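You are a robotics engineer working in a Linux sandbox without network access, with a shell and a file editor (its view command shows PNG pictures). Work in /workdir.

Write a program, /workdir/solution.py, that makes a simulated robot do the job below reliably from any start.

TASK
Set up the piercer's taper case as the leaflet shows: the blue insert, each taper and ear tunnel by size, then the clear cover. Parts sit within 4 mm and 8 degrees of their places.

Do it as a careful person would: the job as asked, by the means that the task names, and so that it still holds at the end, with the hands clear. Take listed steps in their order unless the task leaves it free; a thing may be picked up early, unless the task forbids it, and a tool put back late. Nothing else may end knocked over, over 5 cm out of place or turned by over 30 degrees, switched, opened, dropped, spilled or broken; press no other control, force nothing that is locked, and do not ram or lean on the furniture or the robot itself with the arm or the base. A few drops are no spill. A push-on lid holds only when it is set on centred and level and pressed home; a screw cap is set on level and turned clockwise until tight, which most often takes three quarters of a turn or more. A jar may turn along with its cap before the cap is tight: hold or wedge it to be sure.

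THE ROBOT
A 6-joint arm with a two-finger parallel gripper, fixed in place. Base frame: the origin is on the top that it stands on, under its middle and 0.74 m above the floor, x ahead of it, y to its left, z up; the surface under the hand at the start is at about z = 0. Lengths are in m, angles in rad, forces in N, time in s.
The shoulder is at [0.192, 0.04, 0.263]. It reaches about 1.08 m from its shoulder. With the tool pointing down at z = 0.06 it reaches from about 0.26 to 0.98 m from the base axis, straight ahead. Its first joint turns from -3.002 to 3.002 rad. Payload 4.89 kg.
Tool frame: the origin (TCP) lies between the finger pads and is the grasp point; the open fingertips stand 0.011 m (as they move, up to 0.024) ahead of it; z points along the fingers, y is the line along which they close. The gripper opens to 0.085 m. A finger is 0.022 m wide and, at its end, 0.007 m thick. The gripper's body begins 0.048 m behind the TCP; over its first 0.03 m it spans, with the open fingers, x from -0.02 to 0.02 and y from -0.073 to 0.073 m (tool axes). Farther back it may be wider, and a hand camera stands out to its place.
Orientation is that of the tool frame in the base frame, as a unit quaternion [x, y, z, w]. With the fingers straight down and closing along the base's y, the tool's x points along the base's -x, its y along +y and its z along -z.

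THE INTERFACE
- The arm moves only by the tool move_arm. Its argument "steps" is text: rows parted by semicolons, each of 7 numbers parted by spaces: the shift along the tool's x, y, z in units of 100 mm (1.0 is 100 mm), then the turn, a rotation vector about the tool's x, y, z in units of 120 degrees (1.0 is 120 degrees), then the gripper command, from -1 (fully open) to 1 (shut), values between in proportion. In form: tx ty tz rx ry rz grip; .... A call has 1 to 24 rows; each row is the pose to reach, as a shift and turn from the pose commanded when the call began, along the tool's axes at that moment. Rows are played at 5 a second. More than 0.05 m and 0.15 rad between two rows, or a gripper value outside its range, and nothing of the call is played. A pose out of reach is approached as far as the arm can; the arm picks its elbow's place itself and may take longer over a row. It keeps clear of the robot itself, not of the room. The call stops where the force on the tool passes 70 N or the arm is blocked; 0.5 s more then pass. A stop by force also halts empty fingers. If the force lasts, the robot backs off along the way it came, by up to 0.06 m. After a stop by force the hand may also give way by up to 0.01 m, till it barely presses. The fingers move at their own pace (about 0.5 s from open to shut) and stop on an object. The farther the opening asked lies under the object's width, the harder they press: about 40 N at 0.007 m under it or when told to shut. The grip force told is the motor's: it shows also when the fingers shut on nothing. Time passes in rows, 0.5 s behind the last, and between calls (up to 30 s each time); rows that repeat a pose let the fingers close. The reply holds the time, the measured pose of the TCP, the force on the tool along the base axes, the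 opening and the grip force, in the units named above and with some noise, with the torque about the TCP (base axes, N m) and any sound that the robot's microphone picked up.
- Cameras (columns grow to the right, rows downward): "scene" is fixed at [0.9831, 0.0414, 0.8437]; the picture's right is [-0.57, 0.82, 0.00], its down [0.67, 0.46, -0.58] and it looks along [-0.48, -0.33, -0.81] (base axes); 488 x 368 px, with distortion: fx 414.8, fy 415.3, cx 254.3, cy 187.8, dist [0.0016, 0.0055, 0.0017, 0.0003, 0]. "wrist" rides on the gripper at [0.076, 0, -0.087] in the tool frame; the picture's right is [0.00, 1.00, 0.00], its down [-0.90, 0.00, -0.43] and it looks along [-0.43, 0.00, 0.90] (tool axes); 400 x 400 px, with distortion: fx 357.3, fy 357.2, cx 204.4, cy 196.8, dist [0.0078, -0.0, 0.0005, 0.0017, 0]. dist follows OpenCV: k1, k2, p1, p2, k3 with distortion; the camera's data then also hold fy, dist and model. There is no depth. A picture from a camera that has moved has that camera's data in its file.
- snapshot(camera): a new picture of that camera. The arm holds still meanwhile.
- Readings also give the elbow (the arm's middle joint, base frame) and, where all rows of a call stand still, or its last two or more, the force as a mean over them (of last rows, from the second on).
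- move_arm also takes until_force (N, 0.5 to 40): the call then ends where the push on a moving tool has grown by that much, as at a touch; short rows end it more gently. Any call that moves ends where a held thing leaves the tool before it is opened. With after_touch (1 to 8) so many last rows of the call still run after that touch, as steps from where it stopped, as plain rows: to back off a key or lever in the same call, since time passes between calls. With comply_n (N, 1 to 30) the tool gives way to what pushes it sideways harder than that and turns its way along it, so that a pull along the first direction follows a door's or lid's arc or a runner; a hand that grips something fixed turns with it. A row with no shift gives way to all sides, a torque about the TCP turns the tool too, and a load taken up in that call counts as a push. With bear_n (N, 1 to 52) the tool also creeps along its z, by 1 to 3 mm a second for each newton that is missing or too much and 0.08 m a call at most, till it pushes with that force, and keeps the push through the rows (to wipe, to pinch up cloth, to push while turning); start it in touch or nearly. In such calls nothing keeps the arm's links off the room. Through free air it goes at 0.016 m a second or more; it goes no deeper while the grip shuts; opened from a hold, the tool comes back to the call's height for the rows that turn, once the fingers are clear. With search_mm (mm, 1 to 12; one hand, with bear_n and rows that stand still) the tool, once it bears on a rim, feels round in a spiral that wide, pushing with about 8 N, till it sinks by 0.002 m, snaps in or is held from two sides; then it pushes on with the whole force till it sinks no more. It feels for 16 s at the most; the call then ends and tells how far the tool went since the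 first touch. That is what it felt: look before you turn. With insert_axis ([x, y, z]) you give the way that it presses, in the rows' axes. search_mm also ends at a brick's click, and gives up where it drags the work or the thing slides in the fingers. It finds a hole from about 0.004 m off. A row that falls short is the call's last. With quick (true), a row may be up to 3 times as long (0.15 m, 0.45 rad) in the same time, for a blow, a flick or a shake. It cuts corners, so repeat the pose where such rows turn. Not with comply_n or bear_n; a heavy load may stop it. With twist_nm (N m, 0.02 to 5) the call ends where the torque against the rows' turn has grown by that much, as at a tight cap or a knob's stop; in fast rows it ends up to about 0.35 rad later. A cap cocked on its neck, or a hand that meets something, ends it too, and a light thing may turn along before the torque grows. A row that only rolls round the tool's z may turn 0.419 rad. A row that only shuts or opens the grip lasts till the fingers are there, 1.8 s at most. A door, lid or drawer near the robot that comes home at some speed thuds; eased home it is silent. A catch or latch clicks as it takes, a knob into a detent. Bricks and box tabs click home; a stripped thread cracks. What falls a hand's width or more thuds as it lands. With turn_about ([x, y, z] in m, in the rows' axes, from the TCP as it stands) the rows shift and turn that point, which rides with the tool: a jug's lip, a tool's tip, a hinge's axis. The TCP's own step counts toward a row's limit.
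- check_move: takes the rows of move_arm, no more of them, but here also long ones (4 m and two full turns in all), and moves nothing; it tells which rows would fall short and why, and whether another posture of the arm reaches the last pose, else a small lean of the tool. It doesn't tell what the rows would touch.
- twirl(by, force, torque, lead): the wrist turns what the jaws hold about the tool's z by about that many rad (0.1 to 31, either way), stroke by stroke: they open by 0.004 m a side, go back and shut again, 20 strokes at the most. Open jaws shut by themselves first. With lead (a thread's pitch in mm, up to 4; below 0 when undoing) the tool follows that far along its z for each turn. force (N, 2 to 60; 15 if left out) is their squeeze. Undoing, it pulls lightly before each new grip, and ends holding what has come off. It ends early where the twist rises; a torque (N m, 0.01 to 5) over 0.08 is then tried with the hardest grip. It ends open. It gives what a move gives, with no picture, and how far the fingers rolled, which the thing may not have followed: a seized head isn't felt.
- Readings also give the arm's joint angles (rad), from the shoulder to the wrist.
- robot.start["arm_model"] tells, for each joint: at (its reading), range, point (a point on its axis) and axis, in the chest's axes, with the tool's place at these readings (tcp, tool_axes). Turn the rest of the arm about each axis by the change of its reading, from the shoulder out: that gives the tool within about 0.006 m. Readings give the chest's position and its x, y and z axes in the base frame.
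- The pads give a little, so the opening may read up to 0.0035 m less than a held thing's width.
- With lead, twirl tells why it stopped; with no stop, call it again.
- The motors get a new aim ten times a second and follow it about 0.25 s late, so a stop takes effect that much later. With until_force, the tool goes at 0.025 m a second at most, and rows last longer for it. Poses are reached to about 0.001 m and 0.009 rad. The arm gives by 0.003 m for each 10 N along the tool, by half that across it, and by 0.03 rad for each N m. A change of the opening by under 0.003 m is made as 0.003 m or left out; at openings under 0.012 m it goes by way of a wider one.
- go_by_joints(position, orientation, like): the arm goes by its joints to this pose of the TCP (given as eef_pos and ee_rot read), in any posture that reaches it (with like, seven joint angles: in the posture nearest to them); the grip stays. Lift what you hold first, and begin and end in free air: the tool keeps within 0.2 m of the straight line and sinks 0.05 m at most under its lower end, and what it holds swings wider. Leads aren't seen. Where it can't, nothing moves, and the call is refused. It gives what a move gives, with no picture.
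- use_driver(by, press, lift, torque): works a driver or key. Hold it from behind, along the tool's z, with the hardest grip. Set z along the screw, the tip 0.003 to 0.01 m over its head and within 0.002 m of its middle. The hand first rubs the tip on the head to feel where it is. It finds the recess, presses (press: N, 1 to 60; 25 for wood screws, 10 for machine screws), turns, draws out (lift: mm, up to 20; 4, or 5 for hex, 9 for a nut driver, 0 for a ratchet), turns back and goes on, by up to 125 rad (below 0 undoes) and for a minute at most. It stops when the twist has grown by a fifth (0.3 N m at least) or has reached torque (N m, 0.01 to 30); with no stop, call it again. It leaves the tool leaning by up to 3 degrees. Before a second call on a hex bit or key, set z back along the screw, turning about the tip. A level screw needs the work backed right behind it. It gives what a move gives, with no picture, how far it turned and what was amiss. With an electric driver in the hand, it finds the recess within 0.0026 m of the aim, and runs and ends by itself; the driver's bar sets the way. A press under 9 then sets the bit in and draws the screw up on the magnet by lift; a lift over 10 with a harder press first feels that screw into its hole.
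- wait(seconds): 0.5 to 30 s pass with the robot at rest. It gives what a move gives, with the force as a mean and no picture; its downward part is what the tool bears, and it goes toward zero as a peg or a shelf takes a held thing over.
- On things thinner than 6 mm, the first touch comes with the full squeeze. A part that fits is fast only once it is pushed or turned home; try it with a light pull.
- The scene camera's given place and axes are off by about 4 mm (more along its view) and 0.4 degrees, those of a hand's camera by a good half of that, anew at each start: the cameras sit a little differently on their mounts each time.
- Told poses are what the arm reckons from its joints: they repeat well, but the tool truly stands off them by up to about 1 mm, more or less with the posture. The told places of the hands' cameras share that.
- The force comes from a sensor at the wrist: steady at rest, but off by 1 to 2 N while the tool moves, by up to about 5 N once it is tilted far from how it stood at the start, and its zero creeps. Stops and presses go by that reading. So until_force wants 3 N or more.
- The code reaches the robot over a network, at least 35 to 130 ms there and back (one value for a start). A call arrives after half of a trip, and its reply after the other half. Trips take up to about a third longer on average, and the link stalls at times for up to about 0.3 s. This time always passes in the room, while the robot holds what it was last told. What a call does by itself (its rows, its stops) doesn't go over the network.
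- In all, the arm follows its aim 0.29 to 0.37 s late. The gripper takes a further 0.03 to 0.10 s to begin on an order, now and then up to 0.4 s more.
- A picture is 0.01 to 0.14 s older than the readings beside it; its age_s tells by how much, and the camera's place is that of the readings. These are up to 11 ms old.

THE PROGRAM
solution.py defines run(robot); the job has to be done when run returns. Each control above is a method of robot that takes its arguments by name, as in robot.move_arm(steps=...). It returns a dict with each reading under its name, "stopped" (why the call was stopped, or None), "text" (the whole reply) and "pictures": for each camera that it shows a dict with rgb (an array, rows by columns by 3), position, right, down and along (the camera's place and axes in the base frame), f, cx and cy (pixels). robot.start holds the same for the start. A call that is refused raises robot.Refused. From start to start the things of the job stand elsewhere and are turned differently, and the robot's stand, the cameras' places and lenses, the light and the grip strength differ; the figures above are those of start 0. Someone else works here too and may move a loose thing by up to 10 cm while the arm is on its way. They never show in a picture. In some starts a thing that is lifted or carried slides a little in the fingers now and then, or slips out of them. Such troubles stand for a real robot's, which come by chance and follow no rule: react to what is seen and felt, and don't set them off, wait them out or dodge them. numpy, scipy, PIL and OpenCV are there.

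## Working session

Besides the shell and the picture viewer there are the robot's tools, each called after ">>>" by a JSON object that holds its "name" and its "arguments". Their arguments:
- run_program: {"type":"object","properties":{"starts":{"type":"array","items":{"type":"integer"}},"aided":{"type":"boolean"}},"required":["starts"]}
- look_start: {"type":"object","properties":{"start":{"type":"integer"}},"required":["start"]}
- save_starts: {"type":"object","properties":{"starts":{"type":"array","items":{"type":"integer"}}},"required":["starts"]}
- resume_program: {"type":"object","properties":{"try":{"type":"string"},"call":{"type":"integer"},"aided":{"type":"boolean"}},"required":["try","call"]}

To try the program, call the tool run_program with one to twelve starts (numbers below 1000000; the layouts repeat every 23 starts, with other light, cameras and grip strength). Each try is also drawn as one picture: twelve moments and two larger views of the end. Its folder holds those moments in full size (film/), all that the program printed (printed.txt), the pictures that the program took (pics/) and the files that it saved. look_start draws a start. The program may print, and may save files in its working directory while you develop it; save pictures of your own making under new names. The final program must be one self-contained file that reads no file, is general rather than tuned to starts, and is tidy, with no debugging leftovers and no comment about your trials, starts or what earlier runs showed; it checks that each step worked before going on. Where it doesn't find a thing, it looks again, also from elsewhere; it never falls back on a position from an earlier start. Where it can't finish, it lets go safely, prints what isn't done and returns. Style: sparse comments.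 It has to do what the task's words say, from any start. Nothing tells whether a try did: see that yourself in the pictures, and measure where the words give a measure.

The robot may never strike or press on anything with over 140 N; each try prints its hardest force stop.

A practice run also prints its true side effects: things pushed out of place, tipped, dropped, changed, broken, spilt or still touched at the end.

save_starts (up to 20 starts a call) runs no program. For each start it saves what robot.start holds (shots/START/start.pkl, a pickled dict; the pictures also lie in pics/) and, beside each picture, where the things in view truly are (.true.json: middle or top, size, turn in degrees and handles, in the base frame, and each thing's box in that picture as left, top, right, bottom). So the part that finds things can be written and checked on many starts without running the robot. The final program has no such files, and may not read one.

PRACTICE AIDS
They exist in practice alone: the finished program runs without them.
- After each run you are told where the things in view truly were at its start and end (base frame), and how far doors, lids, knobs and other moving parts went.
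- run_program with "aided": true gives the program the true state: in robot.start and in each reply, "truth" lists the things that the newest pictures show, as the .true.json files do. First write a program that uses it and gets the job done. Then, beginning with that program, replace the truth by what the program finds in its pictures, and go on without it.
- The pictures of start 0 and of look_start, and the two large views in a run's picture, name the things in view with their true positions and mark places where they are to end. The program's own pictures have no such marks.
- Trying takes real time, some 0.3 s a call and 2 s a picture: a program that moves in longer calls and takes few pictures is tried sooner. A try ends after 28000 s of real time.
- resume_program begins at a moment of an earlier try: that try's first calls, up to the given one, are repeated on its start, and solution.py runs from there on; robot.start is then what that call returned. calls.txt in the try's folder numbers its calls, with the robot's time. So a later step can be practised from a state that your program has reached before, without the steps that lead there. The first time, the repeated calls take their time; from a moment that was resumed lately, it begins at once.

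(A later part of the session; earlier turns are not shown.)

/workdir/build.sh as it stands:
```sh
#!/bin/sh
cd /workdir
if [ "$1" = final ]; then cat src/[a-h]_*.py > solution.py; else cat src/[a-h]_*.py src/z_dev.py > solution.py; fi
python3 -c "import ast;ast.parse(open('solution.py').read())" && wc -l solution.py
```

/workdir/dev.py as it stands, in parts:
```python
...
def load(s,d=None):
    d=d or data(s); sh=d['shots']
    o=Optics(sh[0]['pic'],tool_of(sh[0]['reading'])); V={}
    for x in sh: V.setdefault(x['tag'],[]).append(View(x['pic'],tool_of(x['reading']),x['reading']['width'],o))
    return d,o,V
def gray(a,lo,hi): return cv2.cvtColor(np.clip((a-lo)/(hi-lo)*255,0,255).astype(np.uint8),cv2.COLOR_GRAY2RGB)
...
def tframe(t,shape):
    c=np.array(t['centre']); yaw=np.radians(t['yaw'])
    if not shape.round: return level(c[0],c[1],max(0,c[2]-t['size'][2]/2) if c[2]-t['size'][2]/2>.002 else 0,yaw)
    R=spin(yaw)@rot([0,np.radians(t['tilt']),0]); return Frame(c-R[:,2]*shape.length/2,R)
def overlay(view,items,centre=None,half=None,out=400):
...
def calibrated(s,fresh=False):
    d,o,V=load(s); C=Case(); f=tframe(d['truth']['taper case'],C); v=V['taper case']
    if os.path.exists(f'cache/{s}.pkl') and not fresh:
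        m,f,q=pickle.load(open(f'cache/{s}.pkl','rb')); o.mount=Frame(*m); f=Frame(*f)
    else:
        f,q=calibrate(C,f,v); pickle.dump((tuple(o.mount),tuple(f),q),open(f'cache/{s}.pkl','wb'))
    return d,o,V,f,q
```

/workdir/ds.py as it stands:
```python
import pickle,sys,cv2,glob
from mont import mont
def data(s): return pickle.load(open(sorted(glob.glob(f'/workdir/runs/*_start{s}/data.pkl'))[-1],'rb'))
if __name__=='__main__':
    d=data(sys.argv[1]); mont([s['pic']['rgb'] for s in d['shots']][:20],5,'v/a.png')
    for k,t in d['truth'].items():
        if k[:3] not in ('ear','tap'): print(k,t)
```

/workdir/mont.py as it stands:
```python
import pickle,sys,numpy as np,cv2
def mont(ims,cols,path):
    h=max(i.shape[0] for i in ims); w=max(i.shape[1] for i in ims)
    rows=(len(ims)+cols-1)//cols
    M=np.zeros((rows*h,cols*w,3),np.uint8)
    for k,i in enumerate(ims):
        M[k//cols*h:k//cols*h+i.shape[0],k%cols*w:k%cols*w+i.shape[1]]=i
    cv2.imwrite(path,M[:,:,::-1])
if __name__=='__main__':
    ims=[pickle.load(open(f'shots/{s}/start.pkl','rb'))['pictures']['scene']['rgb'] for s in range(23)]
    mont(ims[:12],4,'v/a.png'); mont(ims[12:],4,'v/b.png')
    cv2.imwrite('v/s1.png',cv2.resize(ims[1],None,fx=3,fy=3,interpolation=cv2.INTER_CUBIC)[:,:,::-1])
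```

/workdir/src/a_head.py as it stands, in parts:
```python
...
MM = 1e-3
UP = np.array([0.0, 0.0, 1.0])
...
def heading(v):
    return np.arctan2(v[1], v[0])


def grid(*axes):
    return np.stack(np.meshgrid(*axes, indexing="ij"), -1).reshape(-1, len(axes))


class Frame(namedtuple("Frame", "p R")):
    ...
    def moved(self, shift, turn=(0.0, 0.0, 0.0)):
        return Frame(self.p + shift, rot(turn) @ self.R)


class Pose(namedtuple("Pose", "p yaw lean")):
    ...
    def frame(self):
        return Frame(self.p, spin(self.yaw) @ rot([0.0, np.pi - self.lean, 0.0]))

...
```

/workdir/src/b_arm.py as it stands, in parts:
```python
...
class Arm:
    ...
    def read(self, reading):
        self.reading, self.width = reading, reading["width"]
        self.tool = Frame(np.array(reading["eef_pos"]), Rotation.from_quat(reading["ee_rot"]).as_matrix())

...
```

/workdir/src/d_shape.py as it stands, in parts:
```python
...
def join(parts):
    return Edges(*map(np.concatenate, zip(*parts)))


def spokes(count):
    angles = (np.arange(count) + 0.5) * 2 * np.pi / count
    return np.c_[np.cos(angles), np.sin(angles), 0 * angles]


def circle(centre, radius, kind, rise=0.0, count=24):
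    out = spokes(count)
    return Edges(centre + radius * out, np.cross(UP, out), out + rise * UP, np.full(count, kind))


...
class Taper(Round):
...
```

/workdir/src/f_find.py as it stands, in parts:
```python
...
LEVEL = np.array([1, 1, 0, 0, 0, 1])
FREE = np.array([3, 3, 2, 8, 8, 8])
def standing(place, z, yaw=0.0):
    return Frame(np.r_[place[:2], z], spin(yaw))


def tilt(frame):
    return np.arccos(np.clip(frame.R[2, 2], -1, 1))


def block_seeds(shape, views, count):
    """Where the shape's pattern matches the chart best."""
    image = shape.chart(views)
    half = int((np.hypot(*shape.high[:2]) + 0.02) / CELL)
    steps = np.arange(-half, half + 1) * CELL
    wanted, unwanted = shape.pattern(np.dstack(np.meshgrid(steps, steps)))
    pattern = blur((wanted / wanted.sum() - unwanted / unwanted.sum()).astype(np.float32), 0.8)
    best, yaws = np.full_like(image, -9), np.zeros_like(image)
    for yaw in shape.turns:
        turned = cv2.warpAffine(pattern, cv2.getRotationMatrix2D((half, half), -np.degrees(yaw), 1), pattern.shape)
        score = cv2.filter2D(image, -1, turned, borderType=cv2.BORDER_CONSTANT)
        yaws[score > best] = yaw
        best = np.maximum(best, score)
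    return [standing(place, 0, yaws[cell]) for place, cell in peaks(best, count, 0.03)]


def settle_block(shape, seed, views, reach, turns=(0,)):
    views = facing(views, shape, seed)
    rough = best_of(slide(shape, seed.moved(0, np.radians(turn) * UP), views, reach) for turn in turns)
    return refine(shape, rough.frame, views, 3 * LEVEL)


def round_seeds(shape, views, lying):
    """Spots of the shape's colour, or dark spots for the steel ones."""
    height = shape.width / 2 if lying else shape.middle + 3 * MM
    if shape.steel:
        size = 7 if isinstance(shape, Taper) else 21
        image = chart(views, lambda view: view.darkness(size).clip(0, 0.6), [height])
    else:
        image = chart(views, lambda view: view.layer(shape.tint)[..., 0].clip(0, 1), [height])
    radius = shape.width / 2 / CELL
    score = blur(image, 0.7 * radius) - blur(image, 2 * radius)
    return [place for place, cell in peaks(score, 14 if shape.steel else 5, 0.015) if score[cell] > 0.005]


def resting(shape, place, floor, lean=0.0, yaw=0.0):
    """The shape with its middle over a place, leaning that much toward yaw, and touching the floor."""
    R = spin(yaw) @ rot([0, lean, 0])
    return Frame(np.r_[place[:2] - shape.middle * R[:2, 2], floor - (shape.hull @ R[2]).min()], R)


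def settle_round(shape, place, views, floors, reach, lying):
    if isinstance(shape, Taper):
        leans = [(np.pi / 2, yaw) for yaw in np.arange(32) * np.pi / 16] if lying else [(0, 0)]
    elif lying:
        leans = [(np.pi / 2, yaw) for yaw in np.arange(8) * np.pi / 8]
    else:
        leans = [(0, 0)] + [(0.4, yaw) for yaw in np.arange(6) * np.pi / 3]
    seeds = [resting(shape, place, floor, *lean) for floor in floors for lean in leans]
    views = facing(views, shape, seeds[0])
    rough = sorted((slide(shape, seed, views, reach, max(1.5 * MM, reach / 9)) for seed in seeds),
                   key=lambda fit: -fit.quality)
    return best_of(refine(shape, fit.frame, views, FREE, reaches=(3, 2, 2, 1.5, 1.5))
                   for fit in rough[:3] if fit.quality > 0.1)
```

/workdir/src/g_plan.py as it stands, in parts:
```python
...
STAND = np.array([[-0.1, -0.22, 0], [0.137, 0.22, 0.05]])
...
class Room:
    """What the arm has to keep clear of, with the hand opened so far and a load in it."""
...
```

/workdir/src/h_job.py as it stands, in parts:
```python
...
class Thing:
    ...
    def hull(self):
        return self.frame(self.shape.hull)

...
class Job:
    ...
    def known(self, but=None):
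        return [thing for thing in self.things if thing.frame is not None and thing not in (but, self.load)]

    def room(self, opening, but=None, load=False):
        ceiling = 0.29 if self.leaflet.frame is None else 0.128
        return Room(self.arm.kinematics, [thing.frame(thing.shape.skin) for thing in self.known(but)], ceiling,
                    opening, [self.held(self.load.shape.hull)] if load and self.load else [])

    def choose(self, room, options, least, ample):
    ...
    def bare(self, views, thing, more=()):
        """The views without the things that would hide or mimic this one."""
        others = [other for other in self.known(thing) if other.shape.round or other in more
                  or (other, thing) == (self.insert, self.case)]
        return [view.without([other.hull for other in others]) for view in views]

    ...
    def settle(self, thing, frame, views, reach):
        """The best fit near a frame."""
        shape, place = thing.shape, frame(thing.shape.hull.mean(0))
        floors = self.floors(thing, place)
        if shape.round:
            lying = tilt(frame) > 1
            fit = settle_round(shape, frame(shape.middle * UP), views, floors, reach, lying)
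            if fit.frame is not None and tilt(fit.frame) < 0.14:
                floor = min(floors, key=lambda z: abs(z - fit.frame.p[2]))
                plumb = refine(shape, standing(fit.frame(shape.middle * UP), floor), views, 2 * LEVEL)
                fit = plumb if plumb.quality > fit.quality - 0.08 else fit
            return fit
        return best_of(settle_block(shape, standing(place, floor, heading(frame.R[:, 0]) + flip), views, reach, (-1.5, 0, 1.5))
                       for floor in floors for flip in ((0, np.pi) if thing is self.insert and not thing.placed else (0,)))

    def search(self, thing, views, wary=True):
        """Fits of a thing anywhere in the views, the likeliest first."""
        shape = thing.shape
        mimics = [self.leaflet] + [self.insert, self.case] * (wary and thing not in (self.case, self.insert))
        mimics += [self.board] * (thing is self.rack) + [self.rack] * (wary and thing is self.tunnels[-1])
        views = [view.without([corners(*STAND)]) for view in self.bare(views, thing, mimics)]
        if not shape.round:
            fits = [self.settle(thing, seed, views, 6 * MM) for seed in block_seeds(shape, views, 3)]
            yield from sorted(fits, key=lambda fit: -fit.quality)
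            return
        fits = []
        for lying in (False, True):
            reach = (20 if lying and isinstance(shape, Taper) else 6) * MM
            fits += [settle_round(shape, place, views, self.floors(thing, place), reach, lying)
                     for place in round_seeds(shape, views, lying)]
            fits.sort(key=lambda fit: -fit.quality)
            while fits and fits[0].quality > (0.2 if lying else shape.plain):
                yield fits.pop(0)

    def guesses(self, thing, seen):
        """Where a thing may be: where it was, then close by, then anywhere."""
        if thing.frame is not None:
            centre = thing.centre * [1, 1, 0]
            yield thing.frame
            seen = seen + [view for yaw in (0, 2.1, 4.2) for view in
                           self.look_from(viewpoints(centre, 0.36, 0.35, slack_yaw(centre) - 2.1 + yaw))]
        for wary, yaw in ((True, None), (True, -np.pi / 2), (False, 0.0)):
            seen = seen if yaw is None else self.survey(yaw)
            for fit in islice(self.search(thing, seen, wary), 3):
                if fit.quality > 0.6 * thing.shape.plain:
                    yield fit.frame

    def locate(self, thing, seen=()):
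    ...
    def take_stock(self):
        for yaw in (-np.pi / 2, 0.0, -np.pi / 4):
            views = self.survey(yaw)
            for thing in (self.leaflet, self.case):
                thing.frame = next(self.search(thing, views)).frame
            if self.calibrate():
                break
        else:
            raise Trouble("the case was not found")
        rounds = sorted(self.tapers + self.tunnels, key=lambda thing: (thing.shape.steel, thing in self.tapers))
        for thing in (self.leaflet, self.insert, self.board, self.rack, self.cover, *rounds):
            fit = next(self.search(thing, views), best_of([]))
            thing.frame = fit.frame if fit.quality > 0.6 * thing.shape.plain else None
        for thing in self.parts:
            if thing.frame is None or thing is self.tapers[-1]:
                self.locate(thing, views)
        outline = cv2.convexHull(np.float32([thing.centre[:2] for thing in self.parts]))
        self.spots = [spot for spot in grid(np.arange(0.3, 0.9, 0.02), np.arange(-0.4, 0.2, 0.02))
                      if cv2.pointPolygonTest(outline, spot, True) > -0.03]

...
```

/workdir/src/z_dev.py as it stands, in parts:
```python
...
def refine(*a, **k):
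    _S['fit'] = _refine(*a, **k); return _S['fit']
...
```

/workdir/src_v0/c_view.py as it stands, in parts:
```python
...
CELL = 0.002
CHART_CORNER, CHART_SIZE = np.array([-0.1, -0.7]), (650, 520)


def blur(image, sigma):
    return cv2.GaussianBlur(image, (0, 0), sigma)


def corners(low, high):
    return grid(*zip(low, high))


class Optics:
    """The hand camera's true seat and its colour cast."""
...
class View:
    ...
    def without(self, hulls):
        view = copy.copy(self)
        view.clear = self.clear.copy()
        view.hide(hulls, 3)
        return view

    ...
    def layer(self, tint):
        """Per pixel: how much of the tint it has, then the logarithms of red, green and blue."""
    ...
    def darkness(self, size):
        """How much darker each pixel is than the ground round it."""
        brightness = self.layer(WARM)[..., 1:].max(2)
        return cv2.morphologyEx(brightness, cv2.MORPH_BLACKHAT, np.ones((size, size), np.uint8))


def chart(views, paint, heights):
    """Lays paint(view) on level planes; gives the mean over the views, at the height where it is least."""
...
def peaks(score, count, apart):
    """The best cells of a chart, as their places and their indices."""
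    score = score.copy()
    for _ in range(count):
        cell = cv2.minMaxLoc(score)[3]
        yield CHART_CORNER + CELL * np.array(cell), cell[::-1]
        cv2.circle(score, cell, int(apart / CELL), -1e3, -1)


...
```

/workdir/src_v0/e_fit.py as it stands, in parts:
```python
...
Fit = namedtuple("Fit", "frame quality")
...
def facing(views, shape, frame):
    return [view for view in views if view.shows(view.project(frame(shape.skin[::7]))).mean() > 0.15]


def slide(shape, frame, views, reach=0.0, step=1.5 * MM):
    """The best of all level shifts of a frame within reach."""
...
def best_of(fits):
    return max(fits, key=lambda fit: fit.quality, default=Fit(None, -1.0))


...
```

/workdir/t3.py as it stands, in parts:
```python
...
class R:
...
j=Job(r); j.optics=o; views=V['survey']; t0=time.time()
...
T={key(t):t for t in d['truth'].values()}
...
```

View /workdir/runs/009_start0/film.png

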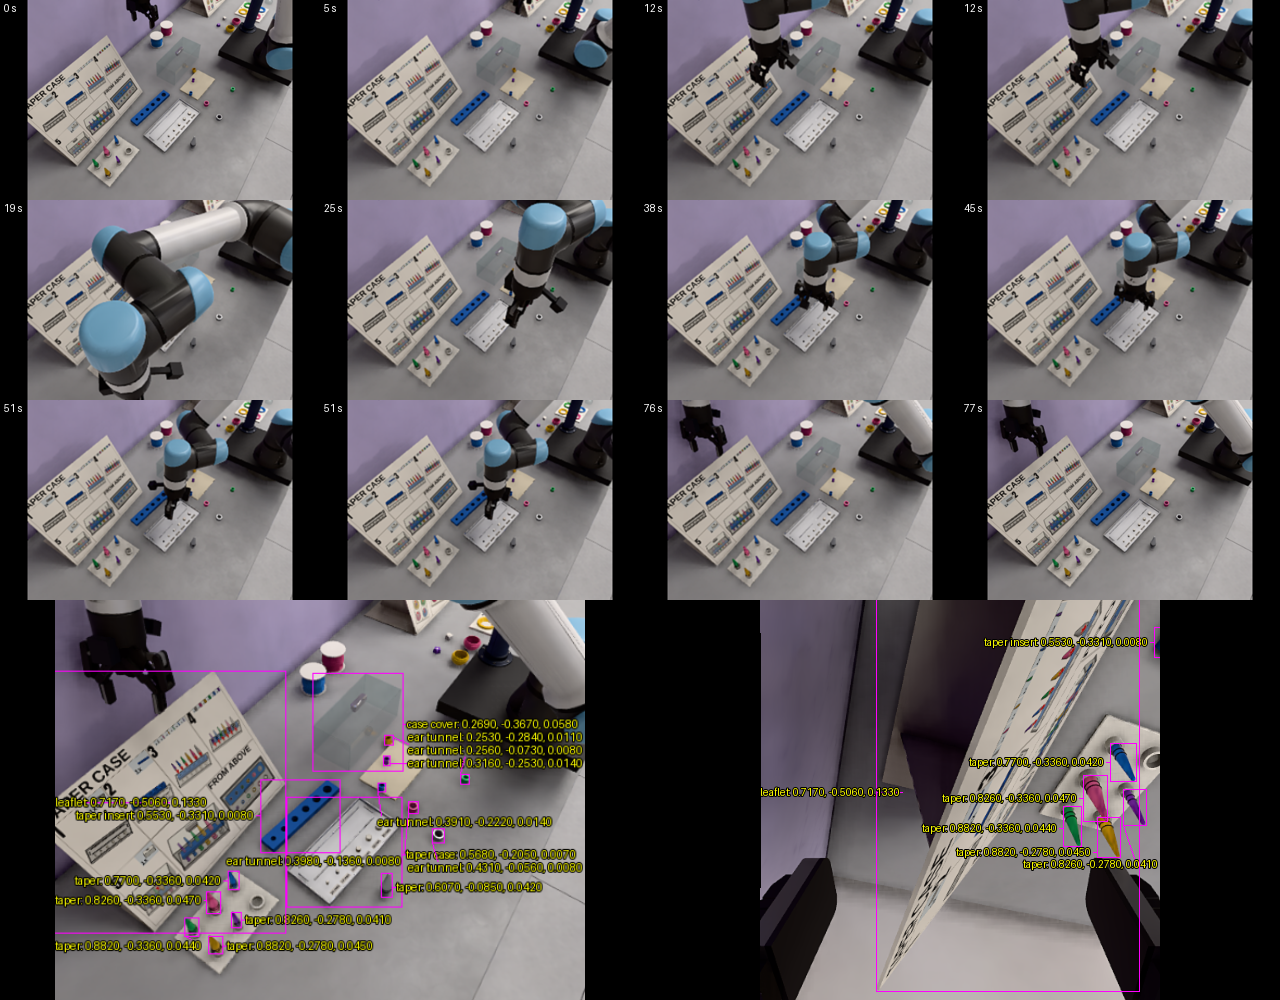

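```bash
cd /workdir && cat >> dev.py <<'EOF'
def rundir(tag): return sorted(glob.glob(f'/workdir/runs/*{tag}'))[-1]
def shots(tag):
    S=pickle.load(open(rundir(tag)+'/shots.pkl','rb'))
    o=Optics(S[0]['pic'],Frame(*S[0]['tool'])); o.mount=Frame(*S[-1]['mount'])
    for x in S:
        x['view']=View(x['pic'],Frame(*x['tool']),x['width'],o); x['frames']={k:Frame(*f) for k,f in x['frames'].items()}
    return S
class _R: pass
def job_at(S,k=-1):
    r=_R(); r.start=pickle.load(open('/workdir/shots/0/start.pkl','rb')); j=Job(r); j.optics=S[0]['view'].optics
    for t in j.things: t.frame=S[k]['frames'].get(t.name)
    return j
def key(t):
    n = t['name']; w = round(t['size'][0] * 1000)
    return {'taper': f'{w-2} mm taper', 'ear tunnel': f'{w-4} mm ear tunnel', 'taper case': 'case', 'taper insert': 'insert', 'case cover': 'cover', 'drip board': 'board', 'drying rack': 'rack'}.get(n, n)
EOF
cat > t4.py <<'EOF'
from dev import *
ims=[]
sh=Taper(5)
def rows(V,t):
    f=tframe(t,sh); v=facing(V,sh,f); c=np.array(t['centre'])
    g=settle_round(sh,f(sh.middle*UP),v,[f.p[2] if t['tilt']<10 else 0],4*MM,t['tilt']>45)
    print(len(v),round(g.quality,2),[round(slide(sh,g.frame,[w]).quality,2) for w in v])
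    v=v[:5]
    return [overlay(w,[],c,40,200) for w in v]+[np.zeros((200,200,3),np.uint8)]*(5-len(v))
X=shots('009_start0'); ims+=rows([x['view'] for x in X[:11]],X[-1]['truth']['20 mm taper'])
for s in (46,47,50,51,55,58,61,62,64):
    d,o,V,f,q=calibrated(s); ims+=rows(V['survey'],d['truth']['taper22'])
mont(ims,10,'m.png')
EOF
python3 t4.py
```

```text
3 0.33 [np.float64(0.31), np.float64(0.35), np.float64(0.18)]
3 0.45 [np.float64(0.41), np.float64(0.4), np.float64(0.33)]
3 0.33 [np.float64(0.26), np.float64(0.38), np.float64(0.2)]
6 0.44 [np.float64(0.39), np.float64(0.24), np.float64(0.38), np.float64(0.28), np.float64(0.36), np.float64(0.38)]
3 0.52 [np.float64(0.54), np.float64(0.5), np.float64(0.28)]
4 0.1 [np.float64(0.1), np.float64(0.1), np.float64(0.07), np.float64(0.06)]
3 0.5 [np.float64(0.37), np.float64(0.52), np.float64(0.35)]
4 0.23 [np.float64(0.15), np.float64(0.24), np.float64(0.18), np.float64(0.18)]
4 0.24 [np.float64(-0.02), np.float64(0.23), np.float64(0.24), np.float64(0.18)]
4 0.35 [np.float64(0.34), np.float64(0.3), np.float64(0.24), np.float64(0.23)]
```

View /workdir/m.png

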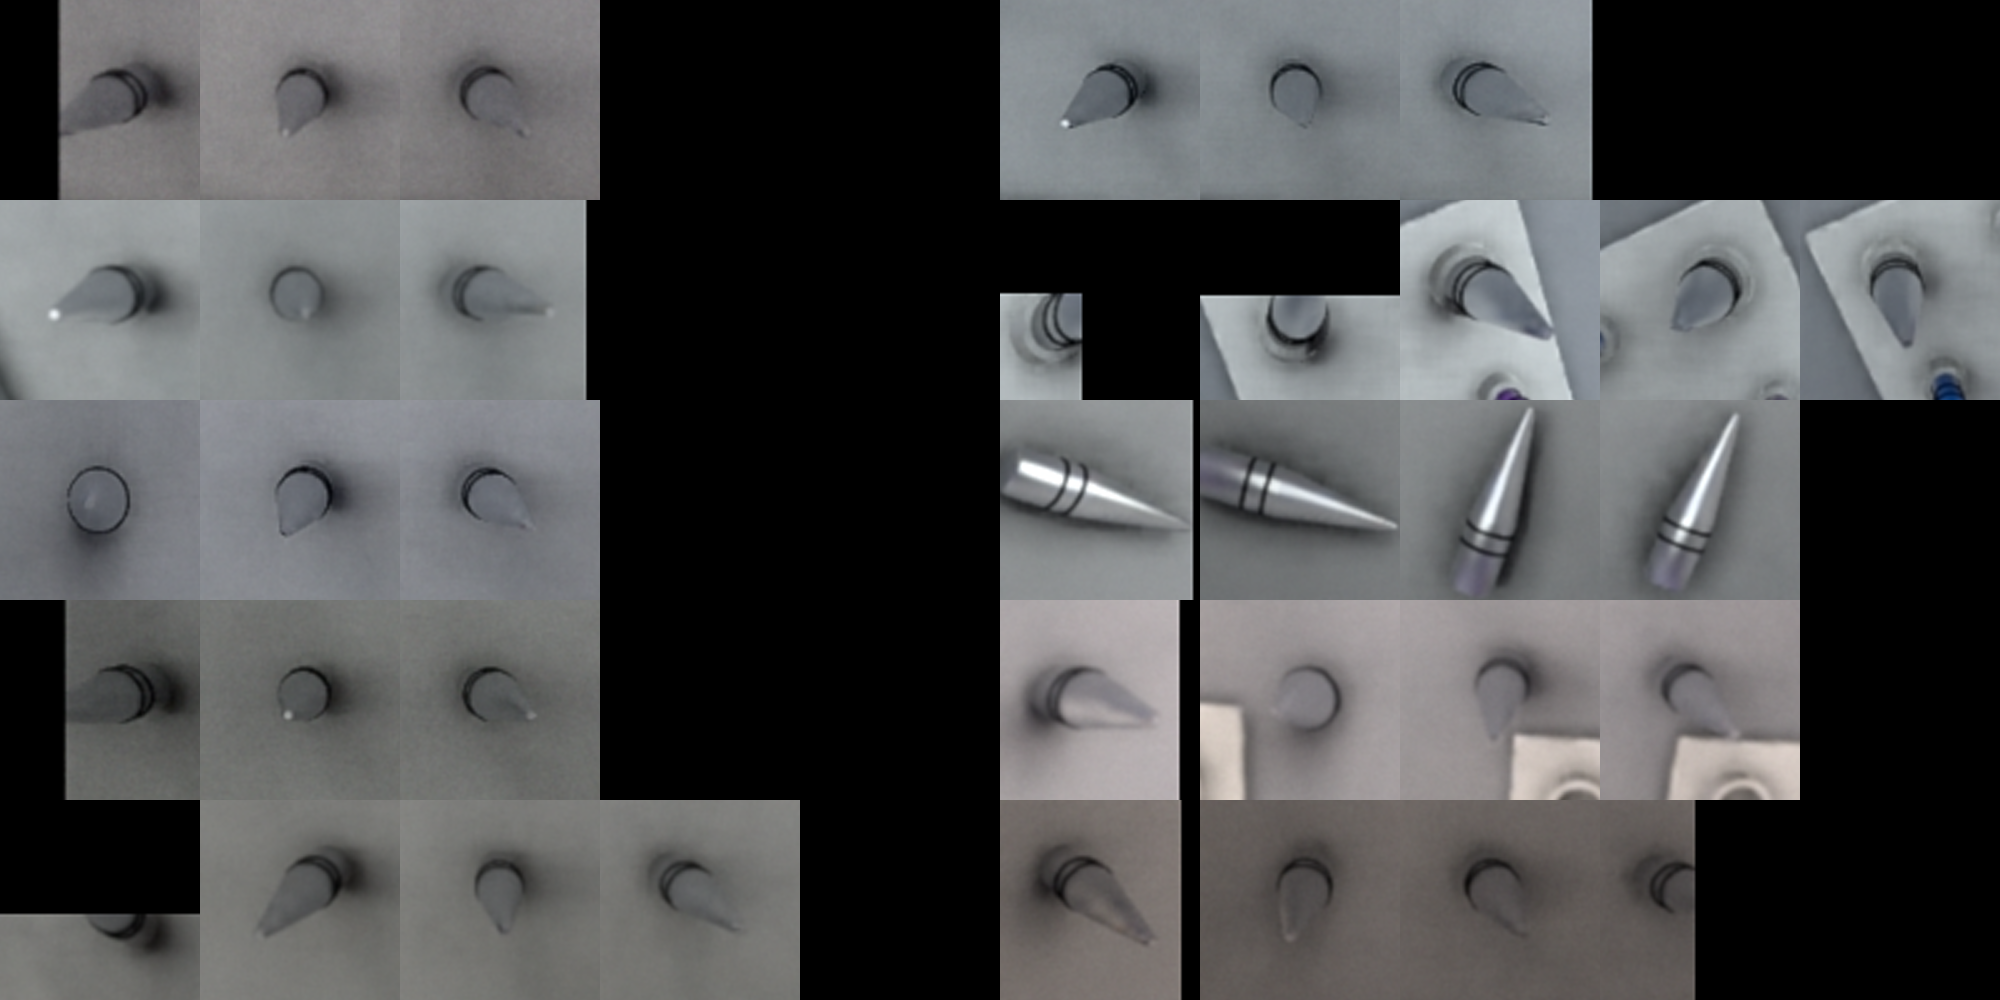

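```bash
cd /workdir && python3 - <<'EOF'
p='src/c_view.py'; s=open(p).read()
s=s.replace('''CHART_CORNER, CHART_SIZE = np.array([-0.1, -0.7]), (650, 520)
''','''CHART_CORNER, CHART_SIZE = np.array([-0.1, -0.7]), (650, 520)
CHART_PLACES = CHART_CORNER + CELL * np.dstack(np.meshgrid(*map(np.arange, CHART_SIZE)))
''')
s=s.replace('''        cell = cv2.minMaxLoc(score)[3]
        yield CHART_CORNER + CELL * np.array(cell), cell[::-1]
        cv2.circle(score, cell, int(apart / CELL), -1e3, -1)
''','''        cell = cv2.minMaxLoc(score)[3]
        yield cell[::-1]
        cv2.circle(score, cell, int(apart / CELL), -1e3, -1)
''').replace('''"""The best cells of a chart, as their places and their indices."""''','''"""The best cells of a chart."""''')
open(p,'w').write(s)
p='src/f_find.py'; s=open(p).read()
s=s.replace("[standing(place, 0, yaws[cell]) for place, cell in peaks(best, count, 0.03)]","[standing(CHART_PLACES[cell], 0, yaws[cell]) for cell in peaks(best, count, 0.03)]")
s=s.replace("def round_seeds(shape, views, lying):","def round_seeds(shape, views, lying, area):")
s=s.replace('''    score = blur(image, 0.7 * radius) - blur(image, 2 * radius)
    return [place for place, cell in peaks(score, 14 if shape.steel else 5, 0.015) if score[cell] > 0.005]''','''    score = (blur(image, 0.7 * radius) - blur(image, 2 * radius)) * area
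    return [CHART_PLACES[cell] for cell in peaks(score, 14 if shape.steel else 5, 0.015) if score[cell] > 0.005]''')
open(p,'w').write(s)
p='src/h_job.py'; s=open(p).read()
s=s.replace('''        fits = []
        for lying in (False, True):''','''        before_wall = (CHART_PLACES - self.leaflet.frame.p[:2]) @ self.leaflet.frame.R[:2, 1] * -1 > -0.0
        area = before_wall & (np.linalg.norm(CHART_PLACES, axis=2) < 1.12)
        fits = []
        for lying in (False, True):''').replace("round_seeds(shape, views, lying)]","round_seeds(shape, views, lying, area)]")
s=s.replace("@ self.leaflet.frame.R[:2, 1] * -1 > -0.0","@ self.leaflet.frame.R[:2, 1] < 0")
open(p,'w').write(s)
EOF
cat > t5.py <<'EOF'
from dev import *
def clutter(sh,f,v,r=4*MM):
    return np.mean([slide(sh,f.moved(r*d),v).quality for d in spokes(8)])
def test(j,views,T):
    rounds = sorted(j.tapers + j.tunnels, key=lambda thing: (thing.shape.steel, thing in j.tapers))
    for thing in (j.leaflet,j.case,j.insert,j.board,j.rack,j.cover,*rounds[:-2]):
        thing.frame=next(j.search(thing,views),best_of([])).frame
    print('leaflet',j.leaflet.frame.p,np.degrees(heading(j.leaflet.frame.R[:,0])))
    for thing in rounds[-2:]:
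        sh=thing.shape; sh.plain=.1; c=np.array(T[thing.name]['centre']); out=[]
        for fit in j.search(thing,views):
            m=fit.frame(sh.length/2*UP); v=facing(j.bare(views,thing),sh,fit.frame)
            out.append((round(float(fit.quality),2),round(float(clutter(sh,fit.frame,v)),2),'L' if tilt(fit.frame)>1 else 'U','TRUE' if np.linalg.norm(m-c)<.007 else tuple(int(x) for x in m[:2]*1e3),fit.frame))
        out.sort(key=lambda o:-o[0]); print(' ',thing.name,[o[:4] for o in out[:5]])
        thing.frame=next((o[4] for o in out if o[3]=='TRUE'),None)
X=shots('009_start0'); j=job_at(X,0); test(j,[x['view'] for x in X[:11]],X[-1]['truth'])
for s in S:
    d,o,V,f,q=calibrated(s); j=job_at(X,0); j.optics=o; print(s); test(j,V['survey'],{key(t):t for t in d['truth'].values()})
EOF
time python3 t5.py
```

```text
leaflet [ 0.72 -0.51  0.  ] -178.2183768217227
  20 mm ear tunnel [(0.76, 0.42, 'U', 'TRUE'), (0.55, 0.28, 'U', (656, -341)), (0.54, 0.19, 'U', (682, -218)), (0.52, 0.26, 'U', (681, -233)), (0.46, 0.17, 'U', (923, -423))]
  20 mm taper [(0.42, 0.09, 'L', (685, -210)), (0.35, 0.23, 'L', (387, -238)), (0.34, 0.2, 'L', (386, -240)), (0.33, -0.09, 'U', 'TRUE'), (0.31, 0.06, 'L', (926, -428))]
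46
leaflet [ 0.72 -0.51  0.  ] -178.07922514565797
  20 mm ear tunnel [(0.83, 0.4, 'U', 'TRUE'), (0.66, 0.35, 'U', 'TRUE'), (0.61, 0.35, 'U', 'TRUE'), (0.57, 0.27, 'U', (657, -339)), (0.53, 0.22, 'U', (683, -224))]
  20 mm taper [(0.4, 0.26, 'L', (269, -282)), (0.33, 0.18, 'L', (386, -238)), (0.32, 0.18, 'L', (386, -238)), (0.3, 0.02, 'L', (911, -404)), (0.3, 0.02, 'L', (910, -404))]
47
leaflet [ 0.72 -0.47  0.  ] 178.59025773804416
  20 mm ear tunnel [(0.77, 0.4, 'U', 'TRUE'), (0.61, 0.48, 'U', (412, 70)), (0.46, 0.35, 'L', 'TRUE'), (0.44, 0.11, 'U', (644, -169)), (0.41, 0.18, 'U', (723, -271))]
  20 mm taper [(0.39, 0.28, 'L', (417, -112)), (0.38, 0.27, 'L', (417, -112)), (0.38, 0.08, 'L', (684, -156)), (0.34, 0.12, 'L', (666, -162)), (0.34, 0.18, 'L', (641, -171))]
50
leaflet [ 0.78 -0.54  0.  ] -178.49999832265567
  20 mm ear tunnel [(0.74, 0.48, 'U', 'TRUE'), (0.6, 0.45, 'U', 'TRUE'), (0.57, 0.45, 'U', 'TRUE'), (0.55, 0.45, 'U', 'TRUE'), (0.53, 0.44, 'U', (472, -126))]
  20 mm taper [(0.44, -0.07, 'U', 'TRUE'), (0.35, 0.13, 'L', (904, -442)), (0.34, 0.3, 'L', (11, -252)), (0.33, 0.12, 'L', (902, -443)), (0.31, 0.11, 'L', (951, -442))]
51
leaflet [ 0.82 -0.52  0.  ] 176.16220528346534
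  20 mm ear tunnel [(0.73, 0.44, 'U', 'TRUE'), (0.64, 0.43, 'U', 'TRUE'), (0.58, 0.28, 'U', (708, -330)), (0.57, 0.45, 'U', (242, -256)), (0.54, 0.39, 'U', 'TRUE')]
  20 mm taper [(0.45, 0.29, 'L', (418, -234)), (0.33, 0.21, 'L', (247, -262)), (0.33, 0.16, 'L', (696, -202)), (0.32, 0.12, 'L', (636, -414)), (0.27, 0.17, 'L', (694, -203))]
55
leaflet [ 0.72 -0.55  0.  ] 178.50000500895632
  20 mm ear tunnel [(0.82, 0.38, 'U', 'TRUE'), (0.62, 0.36, 'U', 'TRUE'), (0.61, 0.2, 'U', (737, -133)), (0.6, 0.45, 'L', (885, -116)), (0.56, 0.21, 'L', (735, -134))]
  20 mm taper [(0.7, 0.05, 'L', 'TRUE'), (0.69, 0.05, 'L', 'TRUE'), (0.69, 0.05, 'L', 'TRUE'), (0.5, 0.18, 'L', (726, -155)), (0.48, 0.17, 'L', (720, -166))]
58
leaflet [ 0.67 -0.5   0.  ] -172.7988637295471
  20 mm ear tunnel [(0.84, 0.39, 'U', 'TRUE'), (0.79, 0.35, 'U', 'TRUE'), (0.6, 0.21, 'U', (557, -155)), (0.56, 0.23, 'U', (565, -125)), (0.56, 0.22, 'U', (561, -140))]
  20 mm taper [(0.55, 0.18, 'L', (555, -162)), (0.54, 0.26, 'L', (563, -135)), (0.54, 0.18, 'L', (555, -162)), (0.52, 0.18, 'L', (555, -161)), (0.51, 0.2, 'L', (553, -168))]
61
leaflet [ 0.88 -0.51  0.  ] 178.16117194078342
  20 mm ear tunnel [(0.69, 0.39, 'U', 'TRUE'), (0.49, 0.34, 'U', 'TRUE'), (0.48, 0.22, 'U', (749, -324)), (0.47, 0.33, 'U', (408, -138)), (0.44, 0.18, 'U', (671, -208))]
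  20 mm taper [(0.34, 0.12, 'L', (669, -183)), (0.34, 0.16, 'L', (674, -249)), (0.33, 0.2, 'L', (497, -181)), (0.31, 0.14, 'L', (671, -172)), (0.31, 0.2, 'L', (481, -194))]
62
leaflet [ 0.7  -0.54  0.  ] 178.50000500895632
  20 mm ear tunnel [(0.8, 0.4, 'U', 'TRUE'), (0.78, 0.41, 'U', 'TRUE'), (0.65, 0.44, 'U', (370, -81)), (0.59, 0.33, 'U', (349, -79)), (0.56, 0.37, 'L', (353, -80))]
  20 mm taper [(0.53, 0.15, 'L', (762, -442)), (0.5, 0.15, 'L', (772, -442)), (0.49, 0.15, 'L', (772, -442)), (0.48, 0.15, 'L', (766, -442)), (0.4, 0.07, 'L', (884, -447))]
64
leaflet [ 0.77 -0.5   0.  ] 170.8930317224236
  20 mm ear tunnel [(0.77, 0.47, 'U', 'TRUE'), (0.7, 0.44, 'U', 'TRUE'), (0.56, 0.21, 'U', (789, -295)), (0.49, 0.4, 'U', (30, -282)), (0.48, 0.38, 'U', (28, -287))]
  20 mm taper [(0.48, 0.11, 'L', (826, -168)), (0.45, 0.15, 'L', (825, -137)), (0.4, 0.18, 'L', (824, -111)), (0.32, 0.29, 'L', (9, -251)), (0.26, 0.23, 'L', (17, -297))]
66
leaflet [ 0.68 -0.5   0.  ] -176.19195935901914
  20 mm ear tunnel [(0.78, 0.45, 'U', 'TRUE'), (0.64, 0.42, 'U', 'TRUE'), (0.63, 0.32, 'L', (596, -342)), (0.6, 0.28, 'U', (597, -343)), (0.52, 0.21, 'U', (556, -161))]
  20 mm taper [(0.44, -0.08, 'U', 'TRUE'), (0.42, 0.28, 'L', (239, -192)), (0.28, 0.16, 'L', (149, -279)), (0.27, 0.14, 'L', (751, -215)), (0.27, 0.09, 'L', (863, -391))]
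real	8m16.714s
user	8m15.591s
sys	0m7.146s
```

```bash
cd /workdir && cat > t6.py <<'EOF'
from dev import *
X=shots('009_start0')
def sets():
    yield 0,[x['view'] for x in X[:11]],X[-1]['truth']
    for s in S:
        d,o,V,f,q=calibrated(s); yield s,V['survey'],{key(t):t for t in d['truth'].values()}
ims=[]
for s,views,T in sets():
    j=job_at(X,0); j.optics=views[0].optics
    for t in j.things:
        if t.name in T: t.frame=tframe(T[t.name],t.shape)
    j.rack.frame=j.rack.frame and standing(j.rack.frame.p,0,heading(j.rack.frame.R[:,0]))
    thing=j.tapers[-1]; c=np.array(T[thing.name]['centre'][:2])
    v=[w.without([corners(*STAND)]) for w in j.bare(views,thing,[j.leaflet,j.insert,j.case])]
    area=((CHART_PLACES - j.leaflet.frame.p[:2]) @ j.leaflet.frame.R[:2, 1] < 0)&(np.linalg.norm(CHART_PLACES, axis=2) < 1.12)
    image=chart(v, lambda view: view.darkness(7).clip(0, 0.6), [.027]); r=5.4
    out=[]
    st=np.arange(-15,16); rr=np.hypot(*np.meshgrid(st,st))
    ring=np.exp(-((rr-5.3)/1.0)**2); outer=((rr>8)&(rr<14))*1.0; inner=(rr<3)*1.
    for name,score in [(k,blur(image,.7*r)-k*blur(image,2*r)) for k in (1,2,2.8)]+[('ring%s'%k,cv2.filter2D(image,-1,ring/ring.sum()-k*outer/outer.sum()-k2*inner/inner.sum())) for k,k2 in ((1,0),(1,.5),(2,0))]:
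        cs=list(peaks(score*area,30,.015)); e=[np.linalg.norm(CHART_PLACES[c_]-c) for c_ in cs]; k=int(np.argmin(e))
        out.append(f'{name}: #{k} {e[k]*1e3:.0f}mm {score[cs[k]]:.3f}')
    print(s,' | '.join(out))
    if len(ims)<6: ims.append(gray((image*area)[::-1][60:460,100:620],0,.25))
mont(ims,3,'m.png')
EOF
time python3 t6.py
```

```text
0 1: #0 6mm 0.068 | 2: #0 6mm 0.040 | 2.8: #0 6mm 0.017 | ring1: #0 1mm 0.166 | ring1: #0 1mm 0.162 | ring2: #0 1mm 0.154
46 1: #1 9mm 0.067 | 2: #0 9mm 0.042 | 2.8: #0 9mm 0.021 | ring1: #0 1mm 0.175 | ring1: #0 1mm 0.173 | ring2: #0 1mm 0.165
47 1: #3 7mm 0.038 | 2: #2 9mm 0.021 | 2.8: #1 9mm 0.007 | ring1: #0 0mm 0.115 | ring1: #0 0mm 0.112 | ring2: #0 0mm 0.109
50 1: #4 5mm 0.069 | 2: #5 5mm 0.032 | 2.8: #7 4mm 0.002 | ring1: #0 1mm 0.193 | ring1: #0 1mm 0.179 | ring2: #0 1mm 0.180
51 1: #1 6mm 0.057 | 2: #1 6mm 0.032 | 2.8: #0 8mm 0.012 | ring1: #0 2mm 0.179 | ring1: #0 2mm 0.178 | ring2: #0 2mm 0.171
55 1: #2 8mm 0.056 | 2: #0 19mm 0.040 | 2.8: #3 146mm 0.004 | ring1: #15 7mm 0.037 | ring1: #1 4mm 0.071 | ring2: #1 12mm 0.054
58 1: #11 8mm 0.042 | 2: #13 8mm 0.014 | 2.8: #0 9mm 0.016 | ring1: #0 0mm 0.182 | ring1: #0 0mm 0.177 | ring2: #0 0mm 0.169
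61 1: #3 7mm 0.029 | 2: #0 8mm 0.022 | 2.8: #1 10mm 0.004 | ring1: #0 1mm 0.149 | ring1: #0 1mm 0.148 | ring2: #0 1mm 0.140
62 1: #14 7mm 0.033 | 2: #13 9mm 0.010 | 2.8: #0 10mm 0.021 | ring1: #0 2mm 0.206 | ring1: #0 2mm 0.205 | ring2: #0 2mm 0.195
64 1: #22 6mm 0.022 | 2: #3 8mm 0.042 | 2.8: #3 9mm 0.018 | ring1: #0 0mm 0.172 | ring1: #0 0mm 0.168 | ring2: #0 0mm 0.159
66 1: #5 4mm 0.038 | 2: #4 4mm 0.018 | 2.8: #5 4mm 0.002 | ring1: #0 0mm 0.125 | ring1: #0 0mm 0.114 | ring2: #0 0mm 0.118
real	0m6.195s
user	0m6.329s
sys	0m0.408s
```

View /workdir/m.png

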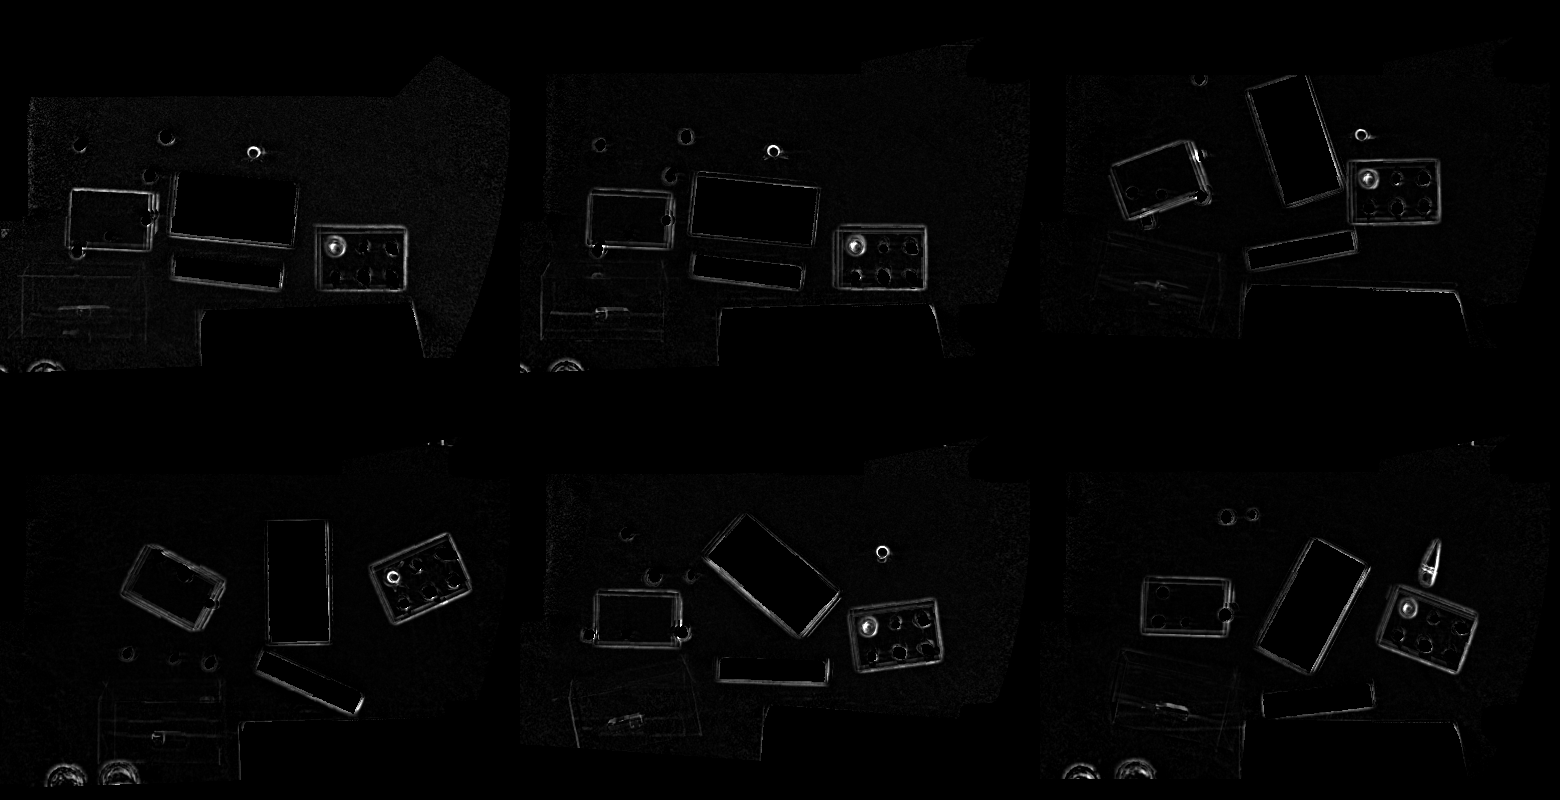

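```bash
cd /workdir && python3 - <<'EOF'
p='src/f_find.py'; s=open(p).read()
a=s.index('def round_seeds'); b=s.index('def resting')
s=s[:a]+'''def round_seeds(shape, views, lying, area):
    """Spots of the shape's colour; for steel, dark spots or a standing taper's dark rings."""
    height = shape.width / 2 if lying else shape.middle + 3 * MM
    radius, ringed = shape.width / 2 / CELL, isinstance(shape, Taper)
    if shape.steel:
        image = chart(views, lambda view: view.darkness(7 if ringed else 21).clip(0, 0.6), [height])
    else:
        image = chart(views, lambda view: view.layer(shape.tint)[..., 0].clip(0, 1), [height])
    if shape.steel and ringed and not lying:
        r = np.hypot(*np.mgrid[-15:16, -15:16])
        ring, beyond = np.exp(-(r - radius) ** 2), (r > 1.5 * radius) & (r < 15)
        score = cv2.filter2D(image, -1, ring / ring.sum() - beyond / beyond.sum())
    else:
        score = blur(image, 0.7 * radius) - (1 + shape.steel) * blur(image, 2 * radius)
    return [CHART_PLACES[cell] for cell in peaks(score * area, 8 if shape.steel else 4, 0.02) if score[cell] > 0.005]


'''+s[b:]
s=s.replace('''    return best_of(refine(shape, fit.frame, views, FREE, reaches=(3, 2, 2, 1.5, 1.5))
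                   for fit in rough[:3] if fit.quality > 0.1)
''','''    fit = best_of(refine(shape, fit.frame, views, FREE, reaches=(3, 2, 2, 1.5, 1.5))
                  for fit in rough[:3] if fit.quality > 0.1)
    if fit.frame is None:
        return fit
    if tilt(fit.frame) < 0.14:
        floor = min(floors, key=lambda z: abs(z - fit.frame.p[2]))
        plumb = refine(shape, standing(fit.frame(shape.middle * UP), floor), views, 2 * LEVEL)
        fit = plumb if plumb.quality > fit.quality - 0.08 else fit
    if shape.steel and isinstance(shape, Taper):
        clutter = np.mean([slide(shape, fit.frame.moved(4 * MM * aside), views).quality for aside in spokes(8)])
        return Fit(fit.frame, fit.quality - clutter)
    return fit
''')
open(p,'w').write(s)
p='src/h_job.py'; s=open(p).read()
a=s.index("            lying = tilt(frame) > 1\n"); b=s.index("        return best_of(settle_block(shape, standing(place")
s=s[:a]+"            return settle_round(shape, frame(shape.middle * UP), views, floors, reach, tilt(frame) > 1)\n"+s[b:]
s=s.replace('''            while fits and fits[0].quality > (0.2 if lying else shape.plain):
                yield fits.pop(0)
''','''            while fits and fits[0].quality > shape.plain * (0.5 if lying else 1):
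                best = fits[0]
                yield best
                fits = [fit for fit in fits if fit.frame and np.linalg.norm(fit.frame.p - best.frame.p) > 0.015]
''')
s=s.replace('''            for fit in islice(self.search(thing, seen, wary), 3):
                if fit.quality > 0.6 * thing.shape.plain:
                    yield fit.frame
''','''            for fit in islice(self.search(thing, seen, wary), 4):
                if fit.quality > 0.5 * thing.shape.plain:
                    yield fit.frame
''')
s=s.replace("fit.quality > 0.6 * thing.shape.plain else None","fit.quality > 0.5 * thing.shape.plain else None")
s=s.replace('''        ceiling = 0.29 if self.leaflet.frame is None else 0.128
        return Room(self.arm.kinematics, [thing.frame(thing.shape.skin) for thing in self.known(but)], ceiling,
                    opening, [self.held(self.load.shape.hull)] if load and self.load else [])
''','''        skins, ceiling = [thing.frame(thing.shape.skin) for thing in self.known(but)], 0.29
        if self.leaflet.frame is not None:
            wall = grid(np.arange(0, 1.3, 0.03), [self.leaflet.hull[:, 1].min()], np.arange(0, 0.8, 0.03))
            skins, ceiling = [*skins, wall], 0.128
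        loads = [self.held(self.load.shape.hull)] if load and self.load else []
        return Room(self.arm.kinematics, skins, ceiling, opening, loads)
''')
open(p,'w').write(s)
EOF
./build.sh; python3 t3.py 61 | head -18
```

```text
1415 solution.py
leaflet 0.42 [ 2.51 -0.65 -0.5 ] 1.8
case 0.4 [ 0.05 -0.02  0.  ] 4.0
insert 0.87 [-0.35 -0.19 -0.5 ] 7.0
board 0.85 [0.5  0.46 0.  ] 8.3
rack 0.52 [ 0.41  0.32 -6.  ] 9.7
cover 0.38 [-0.43 -0.88  0.  ] 10.7
10 mm ear tunnel 0.7 [-0.43 -0.41  0.  ] 11.4
12 mm ear tunnel 0.73 [0.34 0.26 1.12] 12.3
14 mm ear tunnel 0.71 [-0.84 -0.26  0.  ] 13.0
16 mm ear tunnel 0.73 [-0.17  0.06  0.  ] 13.8
18 mm ear tunnel 0.72 [ 0.58 -0.44  0.  ] 14.5
10 mm taper 0.21 [-0.12  0.06 -0.35] 17.9
12 mm taper 0.31 [-0.46 -0.04  0.05] 21.7
14 mm taper 0.22 [-0.32 -0.29 -0.55] 24.4
16 mm taper 0.34 [-0.55 -0.6  -0.15] 29.6
18 mm taper 0.41 [ 0.29  0.33 -0.75] 29.8
20 mm ear tunnel 0.69 [ 0.78  0.22 -0.81] 32.1
20 mm taper 0.29 [ 0.6   0.03 -0.35] 44.4
```

>>> {"name": "run_program", "arguments": {"starts": [0], "aided": true}}

```text
start 0: the program ran to its end; ended at 1061 s after 639 calls; force stops 0; side effects: none; picture: runs/010_start0/film.png
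truly, at the start (base frame, m): taper case middle [0.568, -0.205, 0.007], turned 174.0 degrees; taper insert middle [0.553, -0.331, 0.008], turned 173.0 degrees; taper middle [0.826, -0.278, 0.041], turned 180.0 degrees; ear tunnel middle [0.316, -0.253, 0.014], turned 177.0 degrees; taper middle [0.77, -0.336, 0.042], turned 180.0 degrees; ear tunnel middle [0.391, -0.222, 0.014], turned 112.0 degrees; taper middle [0.882, -0.336, 0.044], turned 180.0 degrees; ear tunnel middle [0.256, -0.073, 0.008], turned -42.0 degrees; taper middle [0.882, -0.278, 0.045], turned 180.0 degrees; ear tunnel middle [0.253, -0.284, 0.011], turned -114.0 degrees; taper middle [0.826, -0.336, 0.047], turned 180.0 degrees; ear tunnel middle [0.398, -0.136, 0.008], turned -43.0 degrees; taper middle [0.607, -0.085, 0.042], turned 74.0 degrees; ear tunnel middle [0.431, -0.056, 0.008], turned -114.0 degrees; case cover middle [0.269, -0.367, 0.058], turned 179.0 degrees; twine reel middle [0.19, -0.56, 0.03], turned 130.0 degrees
truly, at the end (base frame, m): taper case middle [0.568, -0.205, 0.007], turned 174.0 degrees; taper insert middle [0.564, -0.227, 0.014], turned 174.0 degrees; taper middle [0.652, -0.236, 0.039], turned -50.0 degrees; ear tunnel middle [0.316, -0.253, 0.014], turned 177.0 degrees; taper middle [0.62, -0.233, 0.04], turned -51.0 degrees; ear tunnel middle [0.391, -0.222, 0.014], turned 112.0 degrees; taper middle [0.585, -0.23, 0.042], turned -51.0 degrees; ear tunnel middle [0.256, -0.073, 0.008], turned -42.0 degrees; taper middle [0.551, -0.226, 0.043], turned -96.0 degrees; ear tunnel middle [0.253, -0.284, 0.011], turned -114.0 degrees; taper middle [0.826, -0.336, 0.047], turned 180.0 degrees; ear tunnel middle [0.398, -0.136, 0.008], turned -43.0 degrees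; taper middle [0.607, -0.085, 0.042], turned 74.0 degrees; ear tunnel middle [0.431, -0.056, 0.008], turned -114.0 degrees; case cover middle [0.269, -0.367, 0.058], turned 179.0 degrees; drip board middle [0.317, -0.226, 0.003], turned 177.0 degrees
Stopped, as the 16 mm taper was not found. Not in place: 16 mm taper, 18 mm taper, 20 mm taper, 10 mm ear tunnel, 12 mm ear tunnel, 14 mm ear tunnel, 16 mm ear tunnel, 18 mm ear tunnel, 20 mm ear tunnel, cover
```

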